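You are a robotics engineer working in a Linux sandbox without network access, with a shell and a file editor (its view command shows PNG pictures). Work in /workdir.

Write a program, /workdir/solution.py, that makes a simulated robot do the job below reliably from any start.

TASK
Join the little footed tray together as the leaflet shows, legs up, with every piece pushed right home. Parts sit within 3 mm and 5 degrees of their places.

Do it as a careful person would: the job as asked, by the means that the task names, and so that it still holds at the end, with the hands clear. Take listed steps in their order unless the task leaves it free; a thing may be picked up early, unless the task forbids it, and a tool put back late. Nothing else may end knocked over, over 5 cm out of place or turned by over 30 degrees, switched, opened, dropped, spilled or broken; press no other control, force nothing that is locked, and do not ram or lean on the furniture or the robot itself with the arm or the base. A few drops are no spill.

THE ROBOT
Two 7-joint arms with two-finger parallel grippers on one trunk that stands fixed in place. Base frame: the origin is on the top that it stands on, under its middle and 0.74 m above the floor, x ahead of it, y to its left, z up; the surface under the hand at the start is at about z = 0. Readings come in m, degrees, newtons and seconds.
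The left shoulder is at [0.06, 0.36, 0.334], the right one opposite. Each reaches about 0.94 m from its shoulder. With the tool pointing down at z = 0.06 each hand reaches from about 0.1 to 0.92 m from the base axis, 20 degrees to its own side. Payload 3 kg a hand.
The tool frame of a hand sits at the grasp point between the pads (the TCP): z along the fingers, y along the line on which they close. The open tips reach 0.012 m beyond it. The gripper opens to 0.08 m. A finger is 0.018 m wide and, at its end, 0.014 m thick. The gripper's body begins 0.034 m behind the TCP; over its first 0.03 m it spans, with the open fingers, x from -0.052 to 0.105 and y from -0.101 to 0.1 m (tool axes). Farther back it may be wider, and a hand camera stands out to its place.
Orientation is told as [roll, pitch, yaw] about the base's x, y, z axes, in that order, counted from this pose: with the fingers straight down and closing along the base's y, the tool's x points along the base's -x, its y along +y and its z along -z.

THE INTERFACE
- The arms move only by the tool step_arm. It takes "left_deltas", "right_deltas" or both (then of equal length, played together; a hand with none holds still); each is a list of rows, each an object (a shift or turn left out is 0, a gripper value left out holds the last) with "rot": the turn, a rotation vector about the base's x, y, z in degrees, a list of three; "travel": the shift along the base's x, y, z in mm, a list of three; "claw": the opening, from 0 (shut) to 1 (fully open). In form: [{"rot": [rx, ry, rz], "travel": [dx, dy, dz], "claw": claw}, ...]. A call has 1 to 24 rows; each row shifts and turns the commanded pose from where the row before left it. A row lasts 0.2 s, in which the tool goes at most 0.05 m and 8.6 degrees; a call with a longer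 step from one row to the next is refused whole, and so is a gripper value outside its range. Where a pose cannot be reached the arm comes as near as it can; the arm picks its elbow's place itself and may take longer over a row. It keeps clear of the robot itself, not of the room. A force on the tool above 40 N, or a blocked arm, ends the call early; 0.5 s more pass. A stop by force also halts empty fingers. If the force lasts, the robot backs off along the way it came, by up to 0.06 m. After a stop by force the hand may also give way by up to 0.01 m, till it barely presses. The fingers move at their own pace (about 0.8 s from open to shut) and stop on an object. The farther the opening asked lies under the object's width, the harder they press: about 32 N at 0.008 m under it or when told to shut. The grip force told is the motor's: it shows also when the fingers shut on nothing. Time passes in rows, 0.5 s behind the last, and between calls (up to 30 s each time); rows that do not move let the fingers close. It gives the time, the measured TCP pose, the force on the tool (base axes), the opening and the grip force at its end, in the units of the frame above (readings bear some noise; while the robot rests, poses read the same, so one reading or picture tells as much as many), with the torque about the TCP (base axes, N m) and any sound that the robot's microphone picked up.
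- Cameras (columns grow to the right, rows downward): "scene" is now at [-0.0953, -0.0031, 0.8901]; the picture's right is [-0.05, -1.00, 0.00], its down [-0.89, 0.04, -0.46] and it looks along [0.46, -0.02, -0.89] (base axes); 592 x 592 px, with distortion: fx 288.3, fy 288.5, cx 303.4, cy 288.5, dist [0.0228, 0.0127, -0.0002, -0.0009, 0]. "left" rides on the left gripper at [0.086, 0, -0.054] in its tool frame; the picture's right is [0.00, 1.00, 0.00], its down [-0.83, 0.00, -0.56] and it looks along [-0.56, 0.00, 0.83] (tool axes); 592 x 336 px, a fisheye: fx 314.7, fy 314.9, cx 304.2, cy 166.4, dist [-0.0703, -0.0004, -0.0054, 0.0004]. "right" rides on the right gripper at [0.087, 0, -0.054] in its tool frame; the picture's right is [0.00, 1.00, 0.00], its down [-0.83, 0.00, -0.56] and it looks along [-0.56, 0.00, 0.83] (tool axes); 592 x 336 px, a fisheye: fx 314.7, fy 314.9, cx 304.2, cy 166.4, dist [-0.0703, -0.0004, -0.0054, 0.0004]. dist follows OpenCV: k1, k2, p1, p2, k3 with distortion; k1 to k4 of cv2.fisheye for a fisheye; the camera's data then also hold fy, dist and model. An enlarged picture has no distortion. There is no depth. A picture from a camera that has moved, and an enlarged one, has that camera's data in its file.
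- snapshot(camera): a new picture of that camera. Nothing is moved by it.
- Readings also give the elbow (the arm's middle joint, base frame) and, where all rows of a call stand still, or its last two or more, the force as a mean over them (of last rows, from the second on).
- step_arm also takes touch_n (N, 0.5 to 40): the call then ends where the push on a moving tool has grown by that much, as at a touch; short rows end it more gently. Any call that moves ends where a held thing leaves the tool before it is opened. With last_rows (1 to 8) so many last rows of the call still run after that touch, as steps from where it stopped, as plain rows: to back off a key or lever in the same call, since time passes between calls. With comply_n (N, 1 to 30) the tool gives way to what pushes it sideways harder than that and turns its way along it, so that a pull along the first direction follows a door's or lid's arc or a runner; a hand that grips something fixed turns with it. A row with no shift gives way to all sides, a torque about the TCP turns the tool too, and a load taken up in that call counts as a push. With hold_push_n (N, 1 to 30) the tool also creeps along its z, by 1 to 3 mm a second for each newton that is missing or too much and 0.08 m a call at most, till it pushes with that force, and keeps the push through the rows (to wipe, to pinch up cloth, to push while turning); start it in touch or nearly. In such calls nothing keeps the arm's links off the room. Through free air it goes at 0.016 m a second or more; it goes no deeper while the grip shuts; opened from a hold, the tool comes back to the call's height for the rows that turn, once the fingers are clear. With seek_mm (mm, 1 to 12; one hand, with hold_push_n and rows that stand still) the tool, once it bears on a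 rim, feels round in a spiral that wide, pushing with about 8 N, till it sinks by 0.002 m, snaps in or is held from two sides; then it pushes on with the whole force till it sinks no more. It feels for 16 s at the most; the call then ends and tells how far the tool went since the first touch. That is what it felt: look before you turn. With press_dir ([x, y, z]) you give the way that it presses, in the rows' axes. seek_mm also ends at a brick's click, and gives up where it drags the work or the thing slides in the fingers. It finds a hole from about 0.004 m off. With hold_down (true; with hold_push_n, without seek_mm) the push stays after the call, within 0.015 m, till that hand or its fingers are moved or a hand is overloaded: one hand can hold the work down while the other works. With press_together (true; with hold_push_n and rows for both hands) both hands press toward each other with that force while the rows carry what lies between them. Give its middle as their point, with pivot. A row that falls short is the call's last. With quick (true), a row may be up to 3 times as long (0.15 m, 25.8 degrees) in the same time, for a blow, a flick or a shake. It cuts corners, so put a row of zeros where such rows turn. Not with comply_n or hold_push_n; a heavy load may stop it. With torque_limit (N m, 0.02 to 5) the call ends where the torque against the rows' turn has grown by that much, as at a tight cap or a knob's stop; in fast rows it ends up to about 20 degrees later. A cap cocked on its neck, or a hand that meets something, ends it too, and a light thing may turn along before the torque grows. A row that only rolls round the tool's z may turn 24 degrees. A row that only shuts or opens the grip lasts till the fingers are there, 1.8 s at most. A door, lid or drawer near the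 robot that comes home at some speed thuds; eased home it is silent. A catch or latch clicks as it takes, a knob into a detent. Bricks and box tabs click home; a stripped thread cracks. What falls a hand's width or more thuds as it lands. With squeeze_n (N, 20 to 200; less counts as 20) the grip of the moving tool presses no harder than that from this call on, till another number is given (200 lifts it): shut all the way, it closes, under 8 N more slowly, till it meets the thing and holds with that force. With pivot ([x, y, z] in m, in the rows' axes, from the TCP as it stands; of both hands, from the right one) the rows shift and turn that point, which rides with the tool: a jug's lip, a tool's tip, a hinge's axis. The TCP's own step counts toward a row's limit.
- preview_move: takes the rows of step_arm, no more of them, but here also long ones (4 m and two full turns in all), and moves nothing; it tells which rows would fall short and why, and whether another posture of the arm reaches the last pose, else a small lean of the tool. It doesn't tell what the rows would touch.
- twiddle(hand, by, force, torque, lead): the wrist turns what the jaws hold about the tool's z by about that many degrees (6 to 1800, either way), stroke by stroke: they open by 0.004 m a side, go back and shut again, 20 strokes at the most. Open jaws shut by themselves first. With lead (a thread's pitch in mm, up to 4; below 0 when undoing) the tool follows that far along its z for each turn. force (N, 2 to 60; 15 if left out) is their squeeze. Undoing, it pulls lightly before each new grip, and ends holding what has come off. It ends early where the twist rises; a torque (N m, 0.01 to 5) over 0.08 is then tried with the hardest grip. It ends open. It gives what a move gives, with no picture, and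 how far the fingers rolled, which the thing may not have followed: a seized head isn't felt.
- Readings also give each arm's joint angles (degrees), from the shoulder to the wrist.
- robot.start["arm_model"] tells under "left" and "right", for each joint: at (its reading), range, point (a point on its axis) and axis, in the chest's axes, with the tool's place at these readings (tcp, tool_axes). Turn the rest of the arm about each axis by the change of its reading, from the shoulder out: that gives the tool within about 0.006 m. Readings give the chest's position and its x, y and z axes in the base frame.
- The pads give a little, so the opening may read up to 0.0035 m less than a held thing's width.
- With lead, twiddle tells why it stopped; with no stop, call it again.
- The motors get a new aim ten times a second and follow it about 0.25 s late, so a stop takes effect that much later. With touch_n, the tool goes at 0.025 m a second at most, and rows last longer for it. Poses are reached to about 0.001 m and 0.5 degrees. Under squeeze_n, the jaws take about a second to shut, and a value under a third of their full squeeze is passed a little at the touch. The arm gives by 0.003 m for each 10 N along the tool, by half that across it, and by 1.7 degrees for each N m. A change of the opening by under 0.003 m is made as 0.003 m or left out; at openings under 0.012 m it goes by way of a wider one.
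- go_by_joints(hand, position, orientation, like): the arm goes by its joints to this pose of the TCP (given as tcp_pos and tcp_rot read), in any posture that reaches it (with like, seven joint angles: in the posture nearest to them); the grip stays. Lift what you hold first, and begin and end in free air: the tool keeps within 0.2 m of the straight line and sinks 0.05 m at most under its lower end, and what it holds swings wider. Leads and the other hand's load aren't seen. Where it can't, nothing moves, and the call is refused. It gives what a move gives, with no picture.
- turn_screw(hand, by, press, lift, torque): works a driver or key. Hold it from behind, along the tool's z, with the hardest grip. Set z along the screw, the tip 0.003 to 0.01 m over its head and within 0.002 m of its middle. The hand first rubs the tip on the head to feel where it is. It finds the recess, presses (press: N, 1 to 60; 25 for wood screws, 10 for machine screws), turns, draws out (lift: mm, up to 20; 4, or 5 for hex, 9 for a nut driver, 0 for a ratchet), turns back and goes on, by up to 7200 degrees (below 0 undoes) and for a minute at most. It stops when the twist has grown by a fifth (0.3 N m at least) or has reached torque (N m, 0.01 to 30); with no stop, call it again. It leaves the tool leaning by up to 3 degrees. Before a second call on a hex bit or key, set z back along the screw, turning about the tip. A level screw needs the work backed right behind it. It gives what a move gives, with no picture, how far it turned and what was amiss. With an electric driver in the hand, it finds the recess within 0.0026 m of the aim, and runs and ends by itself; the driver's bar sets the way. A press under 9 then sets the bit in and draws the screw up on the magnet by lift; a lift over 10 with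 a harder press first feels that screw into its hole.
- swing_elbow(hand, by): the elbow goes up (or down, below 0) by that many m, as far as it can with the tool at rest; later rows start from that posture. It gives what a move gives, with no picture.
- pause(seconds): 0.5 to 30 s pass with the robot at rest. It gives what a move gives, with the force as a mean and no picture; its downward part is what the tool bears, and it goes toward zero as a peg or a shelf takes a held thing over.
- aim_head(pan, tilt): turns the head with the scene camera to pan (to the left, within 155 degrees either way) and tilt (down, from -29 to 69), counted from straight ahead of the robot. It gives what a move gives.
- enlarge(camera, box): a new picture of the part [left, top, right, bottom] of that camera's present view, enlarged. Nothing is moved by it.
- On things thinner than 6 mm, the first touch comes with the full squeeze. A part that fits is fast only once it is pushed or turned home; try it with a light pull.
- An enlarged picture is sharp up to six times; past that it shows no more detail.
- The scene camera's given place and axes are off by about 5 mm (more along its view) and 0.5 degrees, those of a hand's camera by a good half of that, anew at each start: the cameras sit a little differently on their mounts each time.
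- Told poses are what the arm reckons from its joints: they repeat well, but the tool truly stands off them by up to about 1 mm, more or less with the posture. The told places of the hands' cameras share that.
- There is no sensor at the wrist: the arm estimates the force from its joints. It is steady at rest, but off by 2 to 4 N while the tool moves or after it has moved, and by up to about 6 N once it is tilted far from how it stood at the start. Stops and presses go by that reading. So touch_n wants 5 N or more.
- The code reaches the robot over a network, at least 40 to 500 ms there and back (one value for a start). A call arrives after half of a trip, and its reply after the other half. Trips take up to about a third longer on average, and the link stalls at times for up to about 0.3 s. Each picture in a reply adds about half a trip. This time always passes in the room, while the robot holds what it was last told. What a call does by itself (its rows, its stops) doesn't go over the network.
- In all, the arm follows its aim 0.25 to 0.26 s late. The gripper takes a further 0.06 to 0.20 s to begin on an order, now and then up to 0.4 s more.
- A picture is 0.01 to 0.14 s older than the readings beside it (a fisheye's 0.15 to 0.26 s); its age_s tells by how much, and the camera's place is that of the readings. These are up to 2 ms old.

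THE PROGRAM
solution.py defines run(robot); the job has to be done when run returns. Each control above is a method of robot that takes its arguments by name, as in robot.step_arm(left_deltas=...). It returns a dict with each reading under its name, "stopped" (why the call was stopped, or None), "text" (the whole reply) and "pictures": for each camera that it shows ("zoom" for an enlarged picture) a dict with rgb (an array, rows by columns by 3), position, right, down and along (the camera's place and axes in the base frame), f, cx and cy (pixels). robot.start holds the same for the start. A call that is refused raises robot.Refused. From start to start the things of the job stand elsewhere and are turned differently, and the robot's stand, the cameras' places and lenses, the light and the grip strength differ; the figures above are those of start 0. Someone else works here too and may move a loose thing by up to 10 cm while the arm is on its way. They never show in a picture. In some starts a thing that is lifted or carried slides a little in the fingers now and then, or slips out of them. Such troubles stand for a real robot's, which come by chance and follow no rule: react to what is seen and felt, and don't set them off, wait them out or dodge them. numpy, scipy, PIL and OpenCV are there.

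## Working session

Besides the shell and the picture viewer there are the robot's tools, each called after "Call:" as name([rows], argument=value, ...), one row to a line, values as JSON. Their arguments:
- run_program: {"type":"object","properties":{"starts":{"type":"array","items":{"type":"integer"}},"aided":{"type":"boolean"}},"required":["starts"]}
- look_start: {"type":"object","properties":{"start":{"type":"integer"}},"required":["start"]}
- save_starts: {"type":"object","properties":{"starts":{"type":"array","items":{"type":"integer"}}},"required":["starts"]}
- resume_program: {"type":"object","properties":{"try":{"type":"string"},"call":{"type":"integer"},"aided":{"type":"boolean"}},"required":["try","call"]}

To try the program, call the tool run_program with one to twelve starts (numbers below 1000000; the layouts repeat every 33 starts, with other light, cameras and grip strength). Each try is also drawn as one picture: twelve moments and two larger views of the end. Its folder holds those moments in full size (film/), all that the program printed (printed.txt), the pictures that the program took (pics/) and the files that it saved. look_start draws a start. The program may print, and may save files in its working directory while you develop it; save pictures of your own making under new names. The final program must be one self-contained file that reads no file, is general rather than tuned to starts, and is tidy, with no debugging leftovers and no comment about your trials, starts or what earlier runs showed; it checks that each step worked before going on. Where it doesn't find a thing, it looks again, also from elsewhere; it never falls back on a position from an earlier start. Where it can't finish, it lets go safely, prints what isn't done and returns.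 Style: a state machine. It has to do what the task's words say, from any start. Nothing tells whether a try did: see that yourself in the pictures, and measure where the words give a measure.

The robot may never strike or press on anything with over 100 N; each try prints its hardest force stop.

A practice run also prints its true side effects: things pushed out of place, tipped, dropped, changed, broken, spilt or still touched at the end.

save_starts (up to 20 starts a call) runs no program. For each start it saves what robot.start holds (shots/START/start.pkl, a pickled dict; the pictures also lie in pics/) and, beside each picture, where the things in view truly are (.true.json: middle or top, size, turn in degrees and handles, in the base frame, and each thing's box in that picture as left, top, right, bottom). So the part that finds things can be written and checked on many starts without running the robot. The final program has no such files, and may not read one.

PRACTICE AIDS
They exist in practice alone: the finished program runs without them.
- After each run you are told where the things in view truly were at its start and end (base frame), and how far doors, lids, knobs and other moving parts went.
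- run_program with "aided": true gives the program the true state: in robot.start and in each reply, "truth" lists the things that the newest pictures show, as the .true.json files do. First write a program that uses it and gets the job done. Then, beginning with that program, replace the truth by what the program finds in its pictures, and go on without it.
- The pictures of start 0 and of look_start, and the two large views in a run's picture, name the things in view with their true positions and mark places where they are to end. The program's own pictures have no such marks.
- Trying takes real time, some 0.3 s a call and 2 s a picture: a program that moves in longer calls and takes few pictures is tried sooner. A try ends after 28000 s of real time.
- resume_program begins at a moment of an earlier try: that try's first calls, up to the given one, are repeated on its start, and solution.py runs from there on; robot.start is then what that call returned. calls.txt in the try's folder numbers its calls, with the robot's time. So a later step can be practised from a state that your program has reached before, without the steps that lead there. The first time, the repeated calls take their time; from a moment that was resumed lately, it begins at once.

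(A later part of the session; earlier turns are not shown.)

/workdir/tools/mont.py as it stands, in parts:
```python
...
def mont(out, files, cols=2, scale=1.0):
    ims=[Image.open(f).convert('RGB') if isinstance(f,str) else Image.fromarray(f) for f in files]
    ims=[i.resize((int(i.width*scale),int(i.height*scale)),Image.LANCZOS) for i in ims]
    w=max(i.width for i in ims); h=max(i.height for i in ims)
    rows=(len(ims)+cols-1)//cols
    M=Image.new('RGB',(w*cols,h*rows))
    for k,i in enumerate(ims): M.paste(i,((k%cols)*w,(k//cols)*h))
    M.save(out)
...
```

```bash
cd /workdir && ls && cat tools/xlib.py && cat tools/mont.py && cat tools/pk.py && ls runs shots/0 shots/0/pics
```

```text
exp.py
m1.py
m2.py
m3.py
m4.py
m5.py
m6.py
m7.py
pics
runs
shots
solution.py
start0
tools
view
import numpy as np, cv2, pickle, json
from scipy.spatial.transform import Rotation as Rot
R0=np.diag([-1.,1,-1])
def RR(rpy): return Rot.from_euler('xyz',rpy,degrees=True).as_matrix()@R0
class X:
    def __init__(s,robot):
        s.r=robot; s.last=robot.start; s.n=0
    def pose(s,h): return np.array(s.last[h+'_tcp_pos']),RR(s.last[h+'_tcp_rot'])
    def call(s,name,**k):
        r=getattr(s.r,name)(**k)
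        if 'left_tcp_pos' in r: s.last=r
        return r
    def rows(s,h,p,R,v=40,w=8,claw=None):
        p0,R0_=s.pose(h)
        d=(np.array(p)-p0)*1000; rv=np.degrees(Rot.from_matrix(R@R0_.T).as_rotvec())
        n=int(max(1,np.ceil(np.linalg.norm(d)/v),np.ceil(np.linalg.norm(rv)/w)))
        row={'travel':list(d/n),'rot':list(rv/n)}
        if claw is not None: row['claw']=claw
        return [dict(row) for i in range(n)]
    def go(s,h,p,rpy,v=40,w=8,claw=None,**k):
        R=RR(rpy) if np.shape(rpy)==(3,) else rpy
        rows=s.rows(h,p,R,v,w,claw)
        for i in range(0,len(rows),24):
            r=s.call('step_arm',**{h+'_deltas':rows[i:i+24]},**k)
            if r['stopped']: break
        s.show(h,'go')
        return r
    def rel(s,h,d,n=1,rot=(0,0,0),claw=None,**k):
        row={'travel':[x/n for x in d],'rot':[x/n for x in rot]}
        if claw is not None: row['claw']=claw
        r=s.call('step_arm',**{h+'_deltas':[dict(row) for i in range(n)]},**k)
        s.show(h,'rel %s'%(d,))
        return r
    def show(s,h,tag=''):
        r=s.last
        known=('clock','left_t','right_t','left_f','right_f','left_g','right_g','left_j','right_j','left_e','right_e','chest','head','left joints','right joints')
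        extra=[l for l in r['text'].split('\n') if not l.startswith(known)]
        print(tag,h[0],'t',r['clock'],r[h+'_tcp_pos'],r[h+'_tcp_rot'],'F',r[h+'_force'],'T',r[h+'_torque'],'gap',r[h+'_finger_gap'],r[h+'_grip_force'],r['stopped'] or '',extra or '')
    def keep(s,name,r):
        pickle.dump({k:v for k,v in r.items()},open(name+'.pkl','wb'))
    def snap(s,cam,name=None):
        r=s.r.snapshot(camera=cam)
        if name: s.keep(name,dict(r,state={k:v for k,v in s.last.items() if k!='pictures'}))
        return r
    def zoom(s,cam,box,name=None):
        r=s.r.enlarge(camera=cam,box=box)
        if name: s.keep(name,dict(r,state={k:v for k,v in s.last.items() if k!='pictures'}))
        return r
def proj(cam,P):
    P=np.atleast_2d(P)-np.array(cam['position'])
    x,y,z=P@np.array(cam['right']),P@np.array(cam['down']),P@np.array(cam['along'])
    if cam.get('model')=='fisheye':
        r=np.hypot(x,y); th=np.arctan2(r,z); k=cam['dist']
        td=th*(1+k[0]*th**2+k[1]*th**4+k[2]*th**6+k[3]*th**8)
        a,b=td*x/np.maximum(r,1e-9),td*y/np.maximum(r,1e-9)
    elif cam.get('model')=='radial':
        a,b=x/z,y/z; k1,k2,p1,p2,k3=cam['dist']; r2=a*a+b*b; g=1+k1*r2+k2*r2**2+k3*r2**3
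        a,b=a*g+2*p1*a*b+p2*(r2+2*a*a),b*g+p1*(r2+2*b*b)+2*p2*a*b
    else: a,b=x/z,y/z
    return np.c_[cam['f']*a+cam['cx'],cam.get('fy',cam['f'])*b+cam['cy']]
def zoom_at(x,h,P,half,name=None):
    cam=dict(x.r.start['pictures'][h])
    if h!='scene':
        p0=np.array(x.r.start[h+'_tcp_pos']); Ra=RR(x.r.start[h+'_tcp_rot']); p1,Rb=x.pose(h); D=Rb@Ra.T
        cam['position']=p1+D@(np.array(cam['position'])-p0)
        for k in ('right','down','along'): cam[k]=D@np.array(cam[k])
    u,v=proj(cam,P)[0]; H,W=cam['rgb'].shape[:2]
    u=min(max(u,half),W-half); v=min(max(v,half),H-half)
    return x.zoom(h,[int(u-half),int(v-half),int(u+half),int(v+half)],name)
def view(x,h,P,yaw,dist,pitch=0,half=160,name=None,roll=0):
    """put the camera at dist from P, looking at it"""
    R=Rot.from_euler('z',yaw,degrees=True).as_matrix()@RR([roll,pitch,0])
    along=R@np.array([-0.5626,0,0.8267]); c=np.array(P)-along*dist
    x.go(h,c-R@np.array([0.086,0,-0.054]),R)
    return zoom_at(x,h,P,half,name)
import sys
from PIL import Image
def mont(out, files, cols=2, scale=1.0):
    ims=[Image.open(f).convert('RGB') if isinstance(f,str) else Image.fromarray(f) for f in files]
    ims=[i.resize((int(i.width*scale),int(i.height*scale)),Image.LANCZOS) for i in ims]
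    w=max(i.width for i in ims); h=max(i.height for i in ims)
    rows=(len(ims)+cols-1)//cols
    M=Image.new('RGB',(w*cols,h*rows))
    for k,i in enumerate(ims): M.paste(i,((k%cols)*w,(k//cols)*h))
    M.save(out)
if __name__=='__main__':
    mont(sys.argv[1],sys.argv[4:],int(sys.argv[2]),float(sys.argv[3]))
import sys,pickle
sys.path.insert(0,'/workdir/tools')
from mont import mont
def pic(f):
    d=pickle.load(open(f,'rb'))
    return list(d['pictures'].values())[0]
if __name__=='__main__':
    mont(sys.argv[1],[pic(f)['rgb'] for f in sys.argv[4:]],int(sys.argv[2]),float(sys.argv[3]))
runs:
002_start1
004_start0
005_start0
006_start0
007_start0
008_start0
009_start0
010_start0
011_start0
012_start0

shots/0:
pics
start.pkl

shots/0/pics:
000_left.json
000_left.png
000_left.true.json
000_right.json
000_right.png
000_right.true.json
000_scene.json
000_scene.png
000_scene.true.json
```

```bash
cd /workdir && cat tools/meas.py && python -c "
import pickle,pprint
s=pickle.load(open('shots/0/start.pkl','rb'))
for k,v in s.items():
    if k=='pictures':
        for c,p in v.items():
            print(c,{kk:(vv if kk!='rgb' else vv.shape) for kk,vv in p.items()})
    else: print(k, v)
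" && cat shots/0/pics/*scene.true.json | head -80
```

```text
import numpy as np, cv2, pickle, sys
from scipy.spatial.transform import Rotation as Rot
from scipy.optimize import least_squares
sys.path.insert(0,'/workdir/tools')
from pk import pic
from mont import mont
class V:
    def __init__(s,f):
        c=pic(f); s.c=c; s.p=np.array(c['position']); A=np.array([c['right'],c['down'],c['along']]); u,_,vt=np.linalg.svd(A); s.A=u@vt
        im=c['rgb'].astype(np.float32); l=np.log(im+12)
        s.F=np.dstack([np.sqrt(im.mean(2))/8,(l[...,0]+0.6*l[...,2]-1.6*l[...,1])])
    def cam(s,cal):
        return s.p+s.A.T@cal[:3]*1e-3, Rot.from_rotvec(cal[3:6]*1e-3).as_matrix()@s.A
    def proj(s,P,cal):
        p,A=s.cam(cal); Q=(P-p)@A.T; f=s.c['f']*(1+(cal[6]*1e-3 if len(cal)>6 else 0))
        return np.c_[f*Q[:,0]/Q[:,2]+s.c['cx'],f*Q[:,1]/Q[:,2]+s.c['cy']]
def search(v,u,t,L,w=(1,1)):
    n=np.c_[-t[:,1],t[:,0]]; s=np.arange(-L-1,L+1.01,0.5); k=np.arange(-3,3.1,1)
    G=(u[:,None,None]+n[:,None,None]*s[None,:,None,None]+t[:,None,None]*k[None,None,:,None]).astype(np.float32)
    I=cv2.remap(v.F,G[...,0].reshape(len(u),-1),G[...,1].reshape(len(u),-1),cv2.INTER_LINEAR,borderMode=cv2.BORDER_REPLICATE).reshape(len(u),len(s),len(k),2).mean(2)
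    D=I[:,4:]-I[:,:-4]; M=np.sqrt((D**2*np.array(w)).sum(2)); ss=s[2:-2]
    i=np.clip((M*np.exp(-0.5*(ss/(L*0.8))**2)).argmax(1),1,len(ss)-2); r=np.arange(len(u))
    for _ in range(2):
        i=np.clip(i+(M[r,i+1]>M[r,i])*1-((M[r,i-1]>M[r,i])&(M[r,i+1]<=M[r,i]))*1,1,len(ss)-2)
    a,b,c=M[r,i-1],M[r,i],M[r,i+1]; d=np.clip(0.5*(a-c)/np.minimum(a-2*b+c,-1e-9),-1,1)
    return u+n*(ss[i]+d*0.5)[:,None],n,b
def rect(cx,cy,hx,hy,z):
    c=np.array([[cx-hx,cy-hy,z],[cx+hx,cy-hy,z],[cx+hx,cy+hy,z],[cx-hx,cy+hy,z]])
    return [(c[i],c[(i+1)%4]) for i in range(4)]
def run(views,segs,par,sig,sched=(14,8,4,3,2),ns=12,vs=0.3,draw=None,ok=None):
    """segs(par dict)->list of (a,b) world mm"""
    names=list(par); x0=np.array([par[k] for k in names],float); sg=np.array([sig.get(k,50) for k in names],float)
    x=np.r_[x0,np.zeros(6*len(views))]; tt=np.linspace(0.15,0.85,ns)
    def pts(x):
        p=dict(zip(names,x)); S=np.array(segs(p))*1e-3
        return (S[:,None,0]*(1-tt)[None,:,None]+S[:,None,1]*tt[None,:,None]).reshape(-1,3),np.repeat(S[:,1]-S[:,0],ns,0),np.array([p[k] for k in ('cx','cy','cz','rx','ry','rz','df')])
    def calv(cal,x,i): return cal+np.r_[x[len(names)+6*i:len(names)+6*i+6],0]
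    for L in sched:
        P,T,cal=pts(x); obs=[]
        for i,v in enumerate(views):
            c=calv(cal,x,i); u=v.proj(P,c); t=v.proj(P+T*1e-3,c)-u; t/=np.linalg.norm(t,axis=1)[:,None]
            m=(u>6).all(1)&(u<585).all(1)
            if ok: m&=np.repeat(ok(dict(zip(names,x)),v),ns)
            m=np.where(m)[0]
            q,n,b=search(v,u[m],t[m],L*max(1,v.c['f']/900) if L>4 else L); g=b>0.08; obs.append((m[g],q[g],n[g]))
        def res(x):
            P,T,cal=pts(x); r=[((v.proj(P[m],calv(cal,x,i))-q)*n).sum(1) for i,(v,(m,q,n)) in enumerate(zip(views,obs))]
            r=np.concatenate(r); s=max(0.4,L/4); r=np.sign(r)*s*np.sqrt(np.log1p((r/s)**2))
            return np.r_[r/1.0,(x[:len(names)]-x0)/sg,x[len(names):]/np.tile([vs]*3+[vs*3]*3,len(views))]
        o=least_squares(res,x,max_nfev=8); x=o.x
    n=sum(len(o_[0]) for o_ in obs); print('n',n,'med',np.median(abs(o.fun[:n])).round(3))
    print({k:round(float(a),2) for k,a in zip(names,x)})
    print(x[len(names):].reshape(-1,6).round(2))
    if draw:
        P,T,cal=pts(x); ims=[]
        for i in draw:
            im=views[i].c['rgb'].copy()
            for u in views[i].proj(P,calv(cal,x,i)): cv2.circle(im,tuple(int(round(a*16)) for a in np.clip(u,-999,9999)),12,(0,255,0),-1,cv2.LINE_AA,4)
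            ims.append(im)
        mont('/workdir/view/a.png',ims,2,1)
    return dict(zip(names,x))
def place(S,p):
    R=Rot.from_euler('xyz',[p.get('roll',0),p.get('pitch',0),p['yaw']],degrees=True).as_matrix()
    return np.array(S)@R.T+[p['x'],p['y'],p['z']]
CAL=dict(cx=0,cy=0,cz=0,rx=0,ry=0,rz=0,df=0)
stopped None
text clock: 0.0
left_tcp_pos: [0.5788, 0.1453, 0.2722]
left_tcp_rot: [0.0, 0.0, 0.0]
left_force: [0.0, 0.0, 0.0]
left_torque: [0.0, 0.0, 0.0]
left_finger_gap: 0.08
left_grip_force: 0.0
left_joint angles: [17.1, 6.0, 5.5, 120.3, -0.7, 53.7, 23.0]
left_elbow: [0.1681, 0.3189, 0.64]
right_tcp_pos: [0.4958, -0.3128, 0.3365]
right_tcp_rot: [0.0, 0.0, 0.0]
right_force: [0.0, 0.0, 0.0]
right_torque: [0.0, 0.0, 0.0]
right_finger_gap: 0.08
right_grip_force: 0.1
right_joint angles: [1.2, -19.1, 4.7, 138.3, 1.7, 60.7, 4.8]
right_elbow: [0.0339, -0.354, 0.6599]
chest position: [0.0001, -0.0, 0.3341]
chest axes: [[1.0, -0.0004, 0.0], [0.0004, 1.0, 0.0], [0.0, 0.0, 1.0]]
head pan, tilt: [-2.8, 62.9]
clock 0.0
left_tcp_pos [0.5788, 0.1453, 0.2722]
left_tcp_rot [0.0, 0.0, 0.0]
left_force [0.0, 0.0, 0.0]
left_torque [0.0, 0.0, 0.0]
left_finger_gap 0.08
left_grip_force 0.0
left_joint angles [17.1, 6.0, 5.5, 120.3, -0.7, 53.7, 23.0]
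left_elbow [0.1681, 0.3189, 0.64]
right_tcp_pos [0.4958, -0.3128, 0.3365]
right_tcp_rot [0.0, 0.0, 0.0]
right_force [0.0, 0.0, 0.0]
right_torque [0.0, 0.0, 0.0]
right_finger_gap 0.08
right_grip_force 0.1
right_joint angles [1.2, -19.1, 4.7, 138.3, 1.7, 60.7, 4.8]
right_elbow [0.0339, -0.354, 0.6599]
chest position [0.0001, -0.0, 0.3341]
chest axes [[1.0, -0.0004, 0.0], [0.0004, 1.0, 0.0], [0.0, 0.0, 1.0]]
head pan, tilt [-2.8, 62.9]
scene {'position': array([-0.0953, -0.0031,  0.8901]), 'right': array([-0.0491, -0.9988,  0.    ]), 'down': array([-0.8891,  0.0437, -0.4555]), 'along': array([ 0.455 , -0.0224, -0.8902]), 'f': 288.3, 'cx': 303.4, 'cy': 288.5, 'fy': 288.5, 'dist': array([ 0.0228,  0.0127, -0.0002, -0.0009,  0.    ]), 'model': 'radial', 'age_s': 0.049, 'rgb': (592, 592, 3)}
right {'position': array([ 0.4093, -0.3131,  0.3896]), 'right': array([1.2e-03, 1.0e+00, 1.0e-04]), 'down': array([ 0.8264, -0.0011,  0.5631]), 'along': array([ 5.631e-01, -5.000e-04, -8.264e-01]), 'f': 314.7, 'cx': 304.2, 'cy': 166.4, 'fy': 314.9, 'dist': array([-0.0703, -0.0004, -0.0054,  0.0004]), 'model': 'fisheye', 'age_s': 0.19, 'rgb': (336, 592, 3)}
left {'position': array([0.493 , 0.1451, 0.3266]), 'right': array([ 6.e-04,  1.e+00, -3.e-04]), 'down': array([ 8.267e-01, -4.000e-04,  5.626e-01]), 'along': array([ 5.626e-01, -5.000e-04, -8.267e-01]), 'f': 314.7, 'cx': 304.2, 'cy': 166.4, 'fy': 314.9, 'dist': array([-0.0703, -0.0004, -0.0054,  0.0004]), 'model': 'fisheye', 'age_s': 0.202, 'rgb': (336, 592, 3)}
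arm_model {'left': {'at': [17.11, 6.04, 5.47, 120.26, -0.69, 53.73, 22.96], 'range': [[-164.0, 164.0], [-99.0, 99.0], [-164.0, 164.0], [6.0, 174.0], [-164.0, 164.0], [-33.0, 179.0], [-209.0, 119.0]], 'point': [[0.06, 0.36, 0.0], [0.06, 0.36, 0.0], [0.0918, 0.3502, 0.3143], [0.1675, 0.3187, 0.3056], [0.4979, 0.1797, 0.145], [0.4979, 0.1797, 0.145], [0.5789, 0.1454, 0.038]], 'axis': [[0.0, 0.0, -1.0], [0.2942, 0.9557, 0.0], [-0.1005, 0.0309, -0.9945], [0.3835, 0.9235, -0.01], [-0.7423, 0.3147, 0.5915], [0.3901, 0.9208, -0.0003], [0.0001, 0.0003, 1.0]], 'slides': [False, False, False, False, False, False, False], 'tcp': [0.5789, 0.1453, -0.062], 'tool_axes': [[-1.0, 0.0001, 0.0001], [0.0001, 1.0, -0.0003], [-0.0001, -0.0003, -1.0]]}, 'right': {'at': [1.25, -19.07, 4.66, 138.33, 1.75, 60.67, 4.81], 'range': [[-164.0, 164.0], [-99.0, 99.0], [-164.0, 164.0], [6.0, 174.0], [-164.0, 164.0], [-33.0, 179.0], [-209.0, 119.0]], 'point': [[0.06, -0.36, 0.0], [0.06, -0.36, 0.0], [-0.0432, -0.3622, 0.2987], [0.0343, -0.3539, 0.3256], [0.408, -0.32, 0.2095], [0.408, -0.32, 0.2095], [0.4958, -0.3126, 0.1025]], 'axis': [[0.0, 0.0, 1.0], [-0.0217, 0.9998, 0.0], [-0.3266, -0.0071, 0.9451], [-0.0984, 0.9948, -0.0265], [0.869, 0.0729, -0.4895], [-0.0835, 0.9965, 0.0001], [0.0004, 0.0001, -1.0]], 'slides': [False, False, False, False, False, False, False], 'tcp': [0.4958, -0.3126, 0.0025], 'tool_axes': [[-1.0, 0.0004, -0.0004], [0.0004, 1.0, 0.0001], [0.0004, 0.0001, -1.0]]}}
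{"time_s": 0.0, "things": [{"name": "footed tray panel", "centre": [0.533, -0.062, 0.01], "size": [0.27, 0.204, 0.02], "yaw": 89.0, "tilt": 0, "foot_top_z": [0.0, 0.02], "box": [275, 223, 351, 273]}, {"name": "square leg", "centre": [0.578, -0.252, 0.07], "size": [0.022, 0.022, 0.121], "yaw": 91.0, "tilt": 0, "foot_top_z": [0.01, 0.131], "box": [358, 212, 368, 237]}, {"name": "square leg", "centre": [0.549, 0.153, 0.07], "size": [0.022, 0.022, 0.121], "yaw": 84.0, "tilt": 0, "foot_top_z": [0.01, 0.131], "box": [246, 224, 256, 248]}, {"name": "square leg", "centre": [0.582, -0.452, 0.07], "size": [0.022, 0.022, 0.121], "yaw": 91.0, "tilt": 0, "foot_top_z": [0.01, 0.131], "box": [410, 209, 426, 233]}, {"name": "square leg", "centre": [0.572, 0.352, 0.07], "size": [0.022, 0.022, 0.121], "yaw": 84.0, "tilt": 0, "foot_top_z": [0.01, 0.131], "box": [187, 221, 202, 244]}, {"name": "long apron", "centre": [0.633, -0.352, 0.028], "size": [0.183, 0.008, 0.04], "yaw": 91.0, "tilt": 0, "foot_top_z": [0.008, 0.048], "box": [361, 214, 411, 225]}, {"name": "short apron", "centre": [0.69, -0.351, 0.028], "size": [0.117, 0.008, 0.04], "yaw": 91.0, "tilt": 0, "foot_top_z": [0.008, 0.048], "box": [367, 203, 399, 213]}, {"name": "long stretcher", "centre": [0.523, -0.353, 0.022], "size": [0.238, 0.027, 0.011], "yaw": 91.0, "tilt": 0, "foot_top_z": [0.016, 0.027], "box": [358, 238, 424, 250]}, {"name": "foot runner", "centre": [0.41, -0.354, 0.007], "size": [0.19, 0.022, 0.014], "yaw": -96.0, "tilt": 0, "foot_top_z": [0.0, 0.014], "box": [368, 268, 423, 277]}, {"name": "long apron", "centre": [0.613, 0.247, 0.028], "size": [0.183, 0.008, 0.04], "yaw": 84.0, "tilt": 0, "foot_top_z": [0.008, 0.048], "box": [202, 225, 247, 236]}, {"name": "short apron", "centre": [0.67, 0.241, 0.028], "size": [0.117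, 0.008, 0.04], "yaw": 84.0, "tilt": 0, "foot_top_z": [0.008, 0.048], "box": [214, 214, 247, 224]}, {"name": "long stretcher", "centre": [0.504, 0.259, 0.022], "size": [0.238, 0.027, 0.011], "yaw": 84.0, "tilt": 0, "foot_top_z": [0.016, 0.027], "box": [189, 251, 256, 261]}, {"name": "foot runner", "centre": [0.415, 0.306, 0.014], "size": [0.19, 0.022, 0.014], "yaw": 78.0, "tilt": 19, "foot_top_z": [0.0, 0.027], "box": [180, 272, 235, 287]}, {"name": "second footed tray board", "centre": [0.559, 0.253, 0.009], "size": [0.27, 0.285, 0.018], "yaw": 84.0, "tilt": 0, "foot_top_z": [0.0, 0.018], "box": [183, 215, 267, 282]}, {"name": "first footed tray board", "centre": [0.578, -0.352, 0.009], "size": [0.27, 0.285, 0.018], "yaw": 91.0, "tilt": 0, "foot_top_z": [0.0, 0.018], "box": [346, 204, 432, 269]}, {"name": "footed tray leaflet", "centre": [0.192, 0.046, 0.133], "size": [0.42, 0.193, 0.265], "yaw": 95.0, "tilt": 0, "foot_top_z": [0.0, 0.265], "box": [187, 302, 369, 379]}]}
```

View /workdir/start0/pics/000_scene.png

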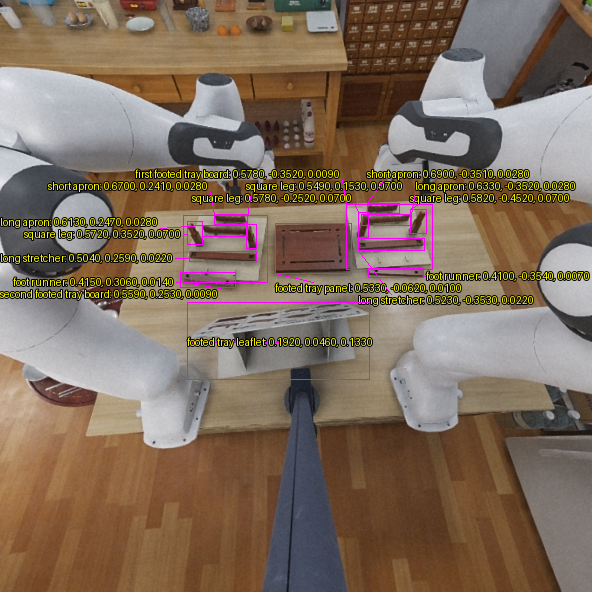

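```bash
cd /workdir && python tools/pk.py view/a.png 3 0.8 runs/007_start0/{p0,q1,b0,b3,r0,g0}.pkl runs/009_start0/{a1,s0}.pkl runs/012_start0/sc.pkl && python -c "
import sys; sys.path.insert(0,'tools')
from mont import mont
mont('view/b.png',['shots/%d/pics/000_scene.png'%i for i in (3,10,14,15,21,24)],3,1)
"
```

```text
(no output)
```

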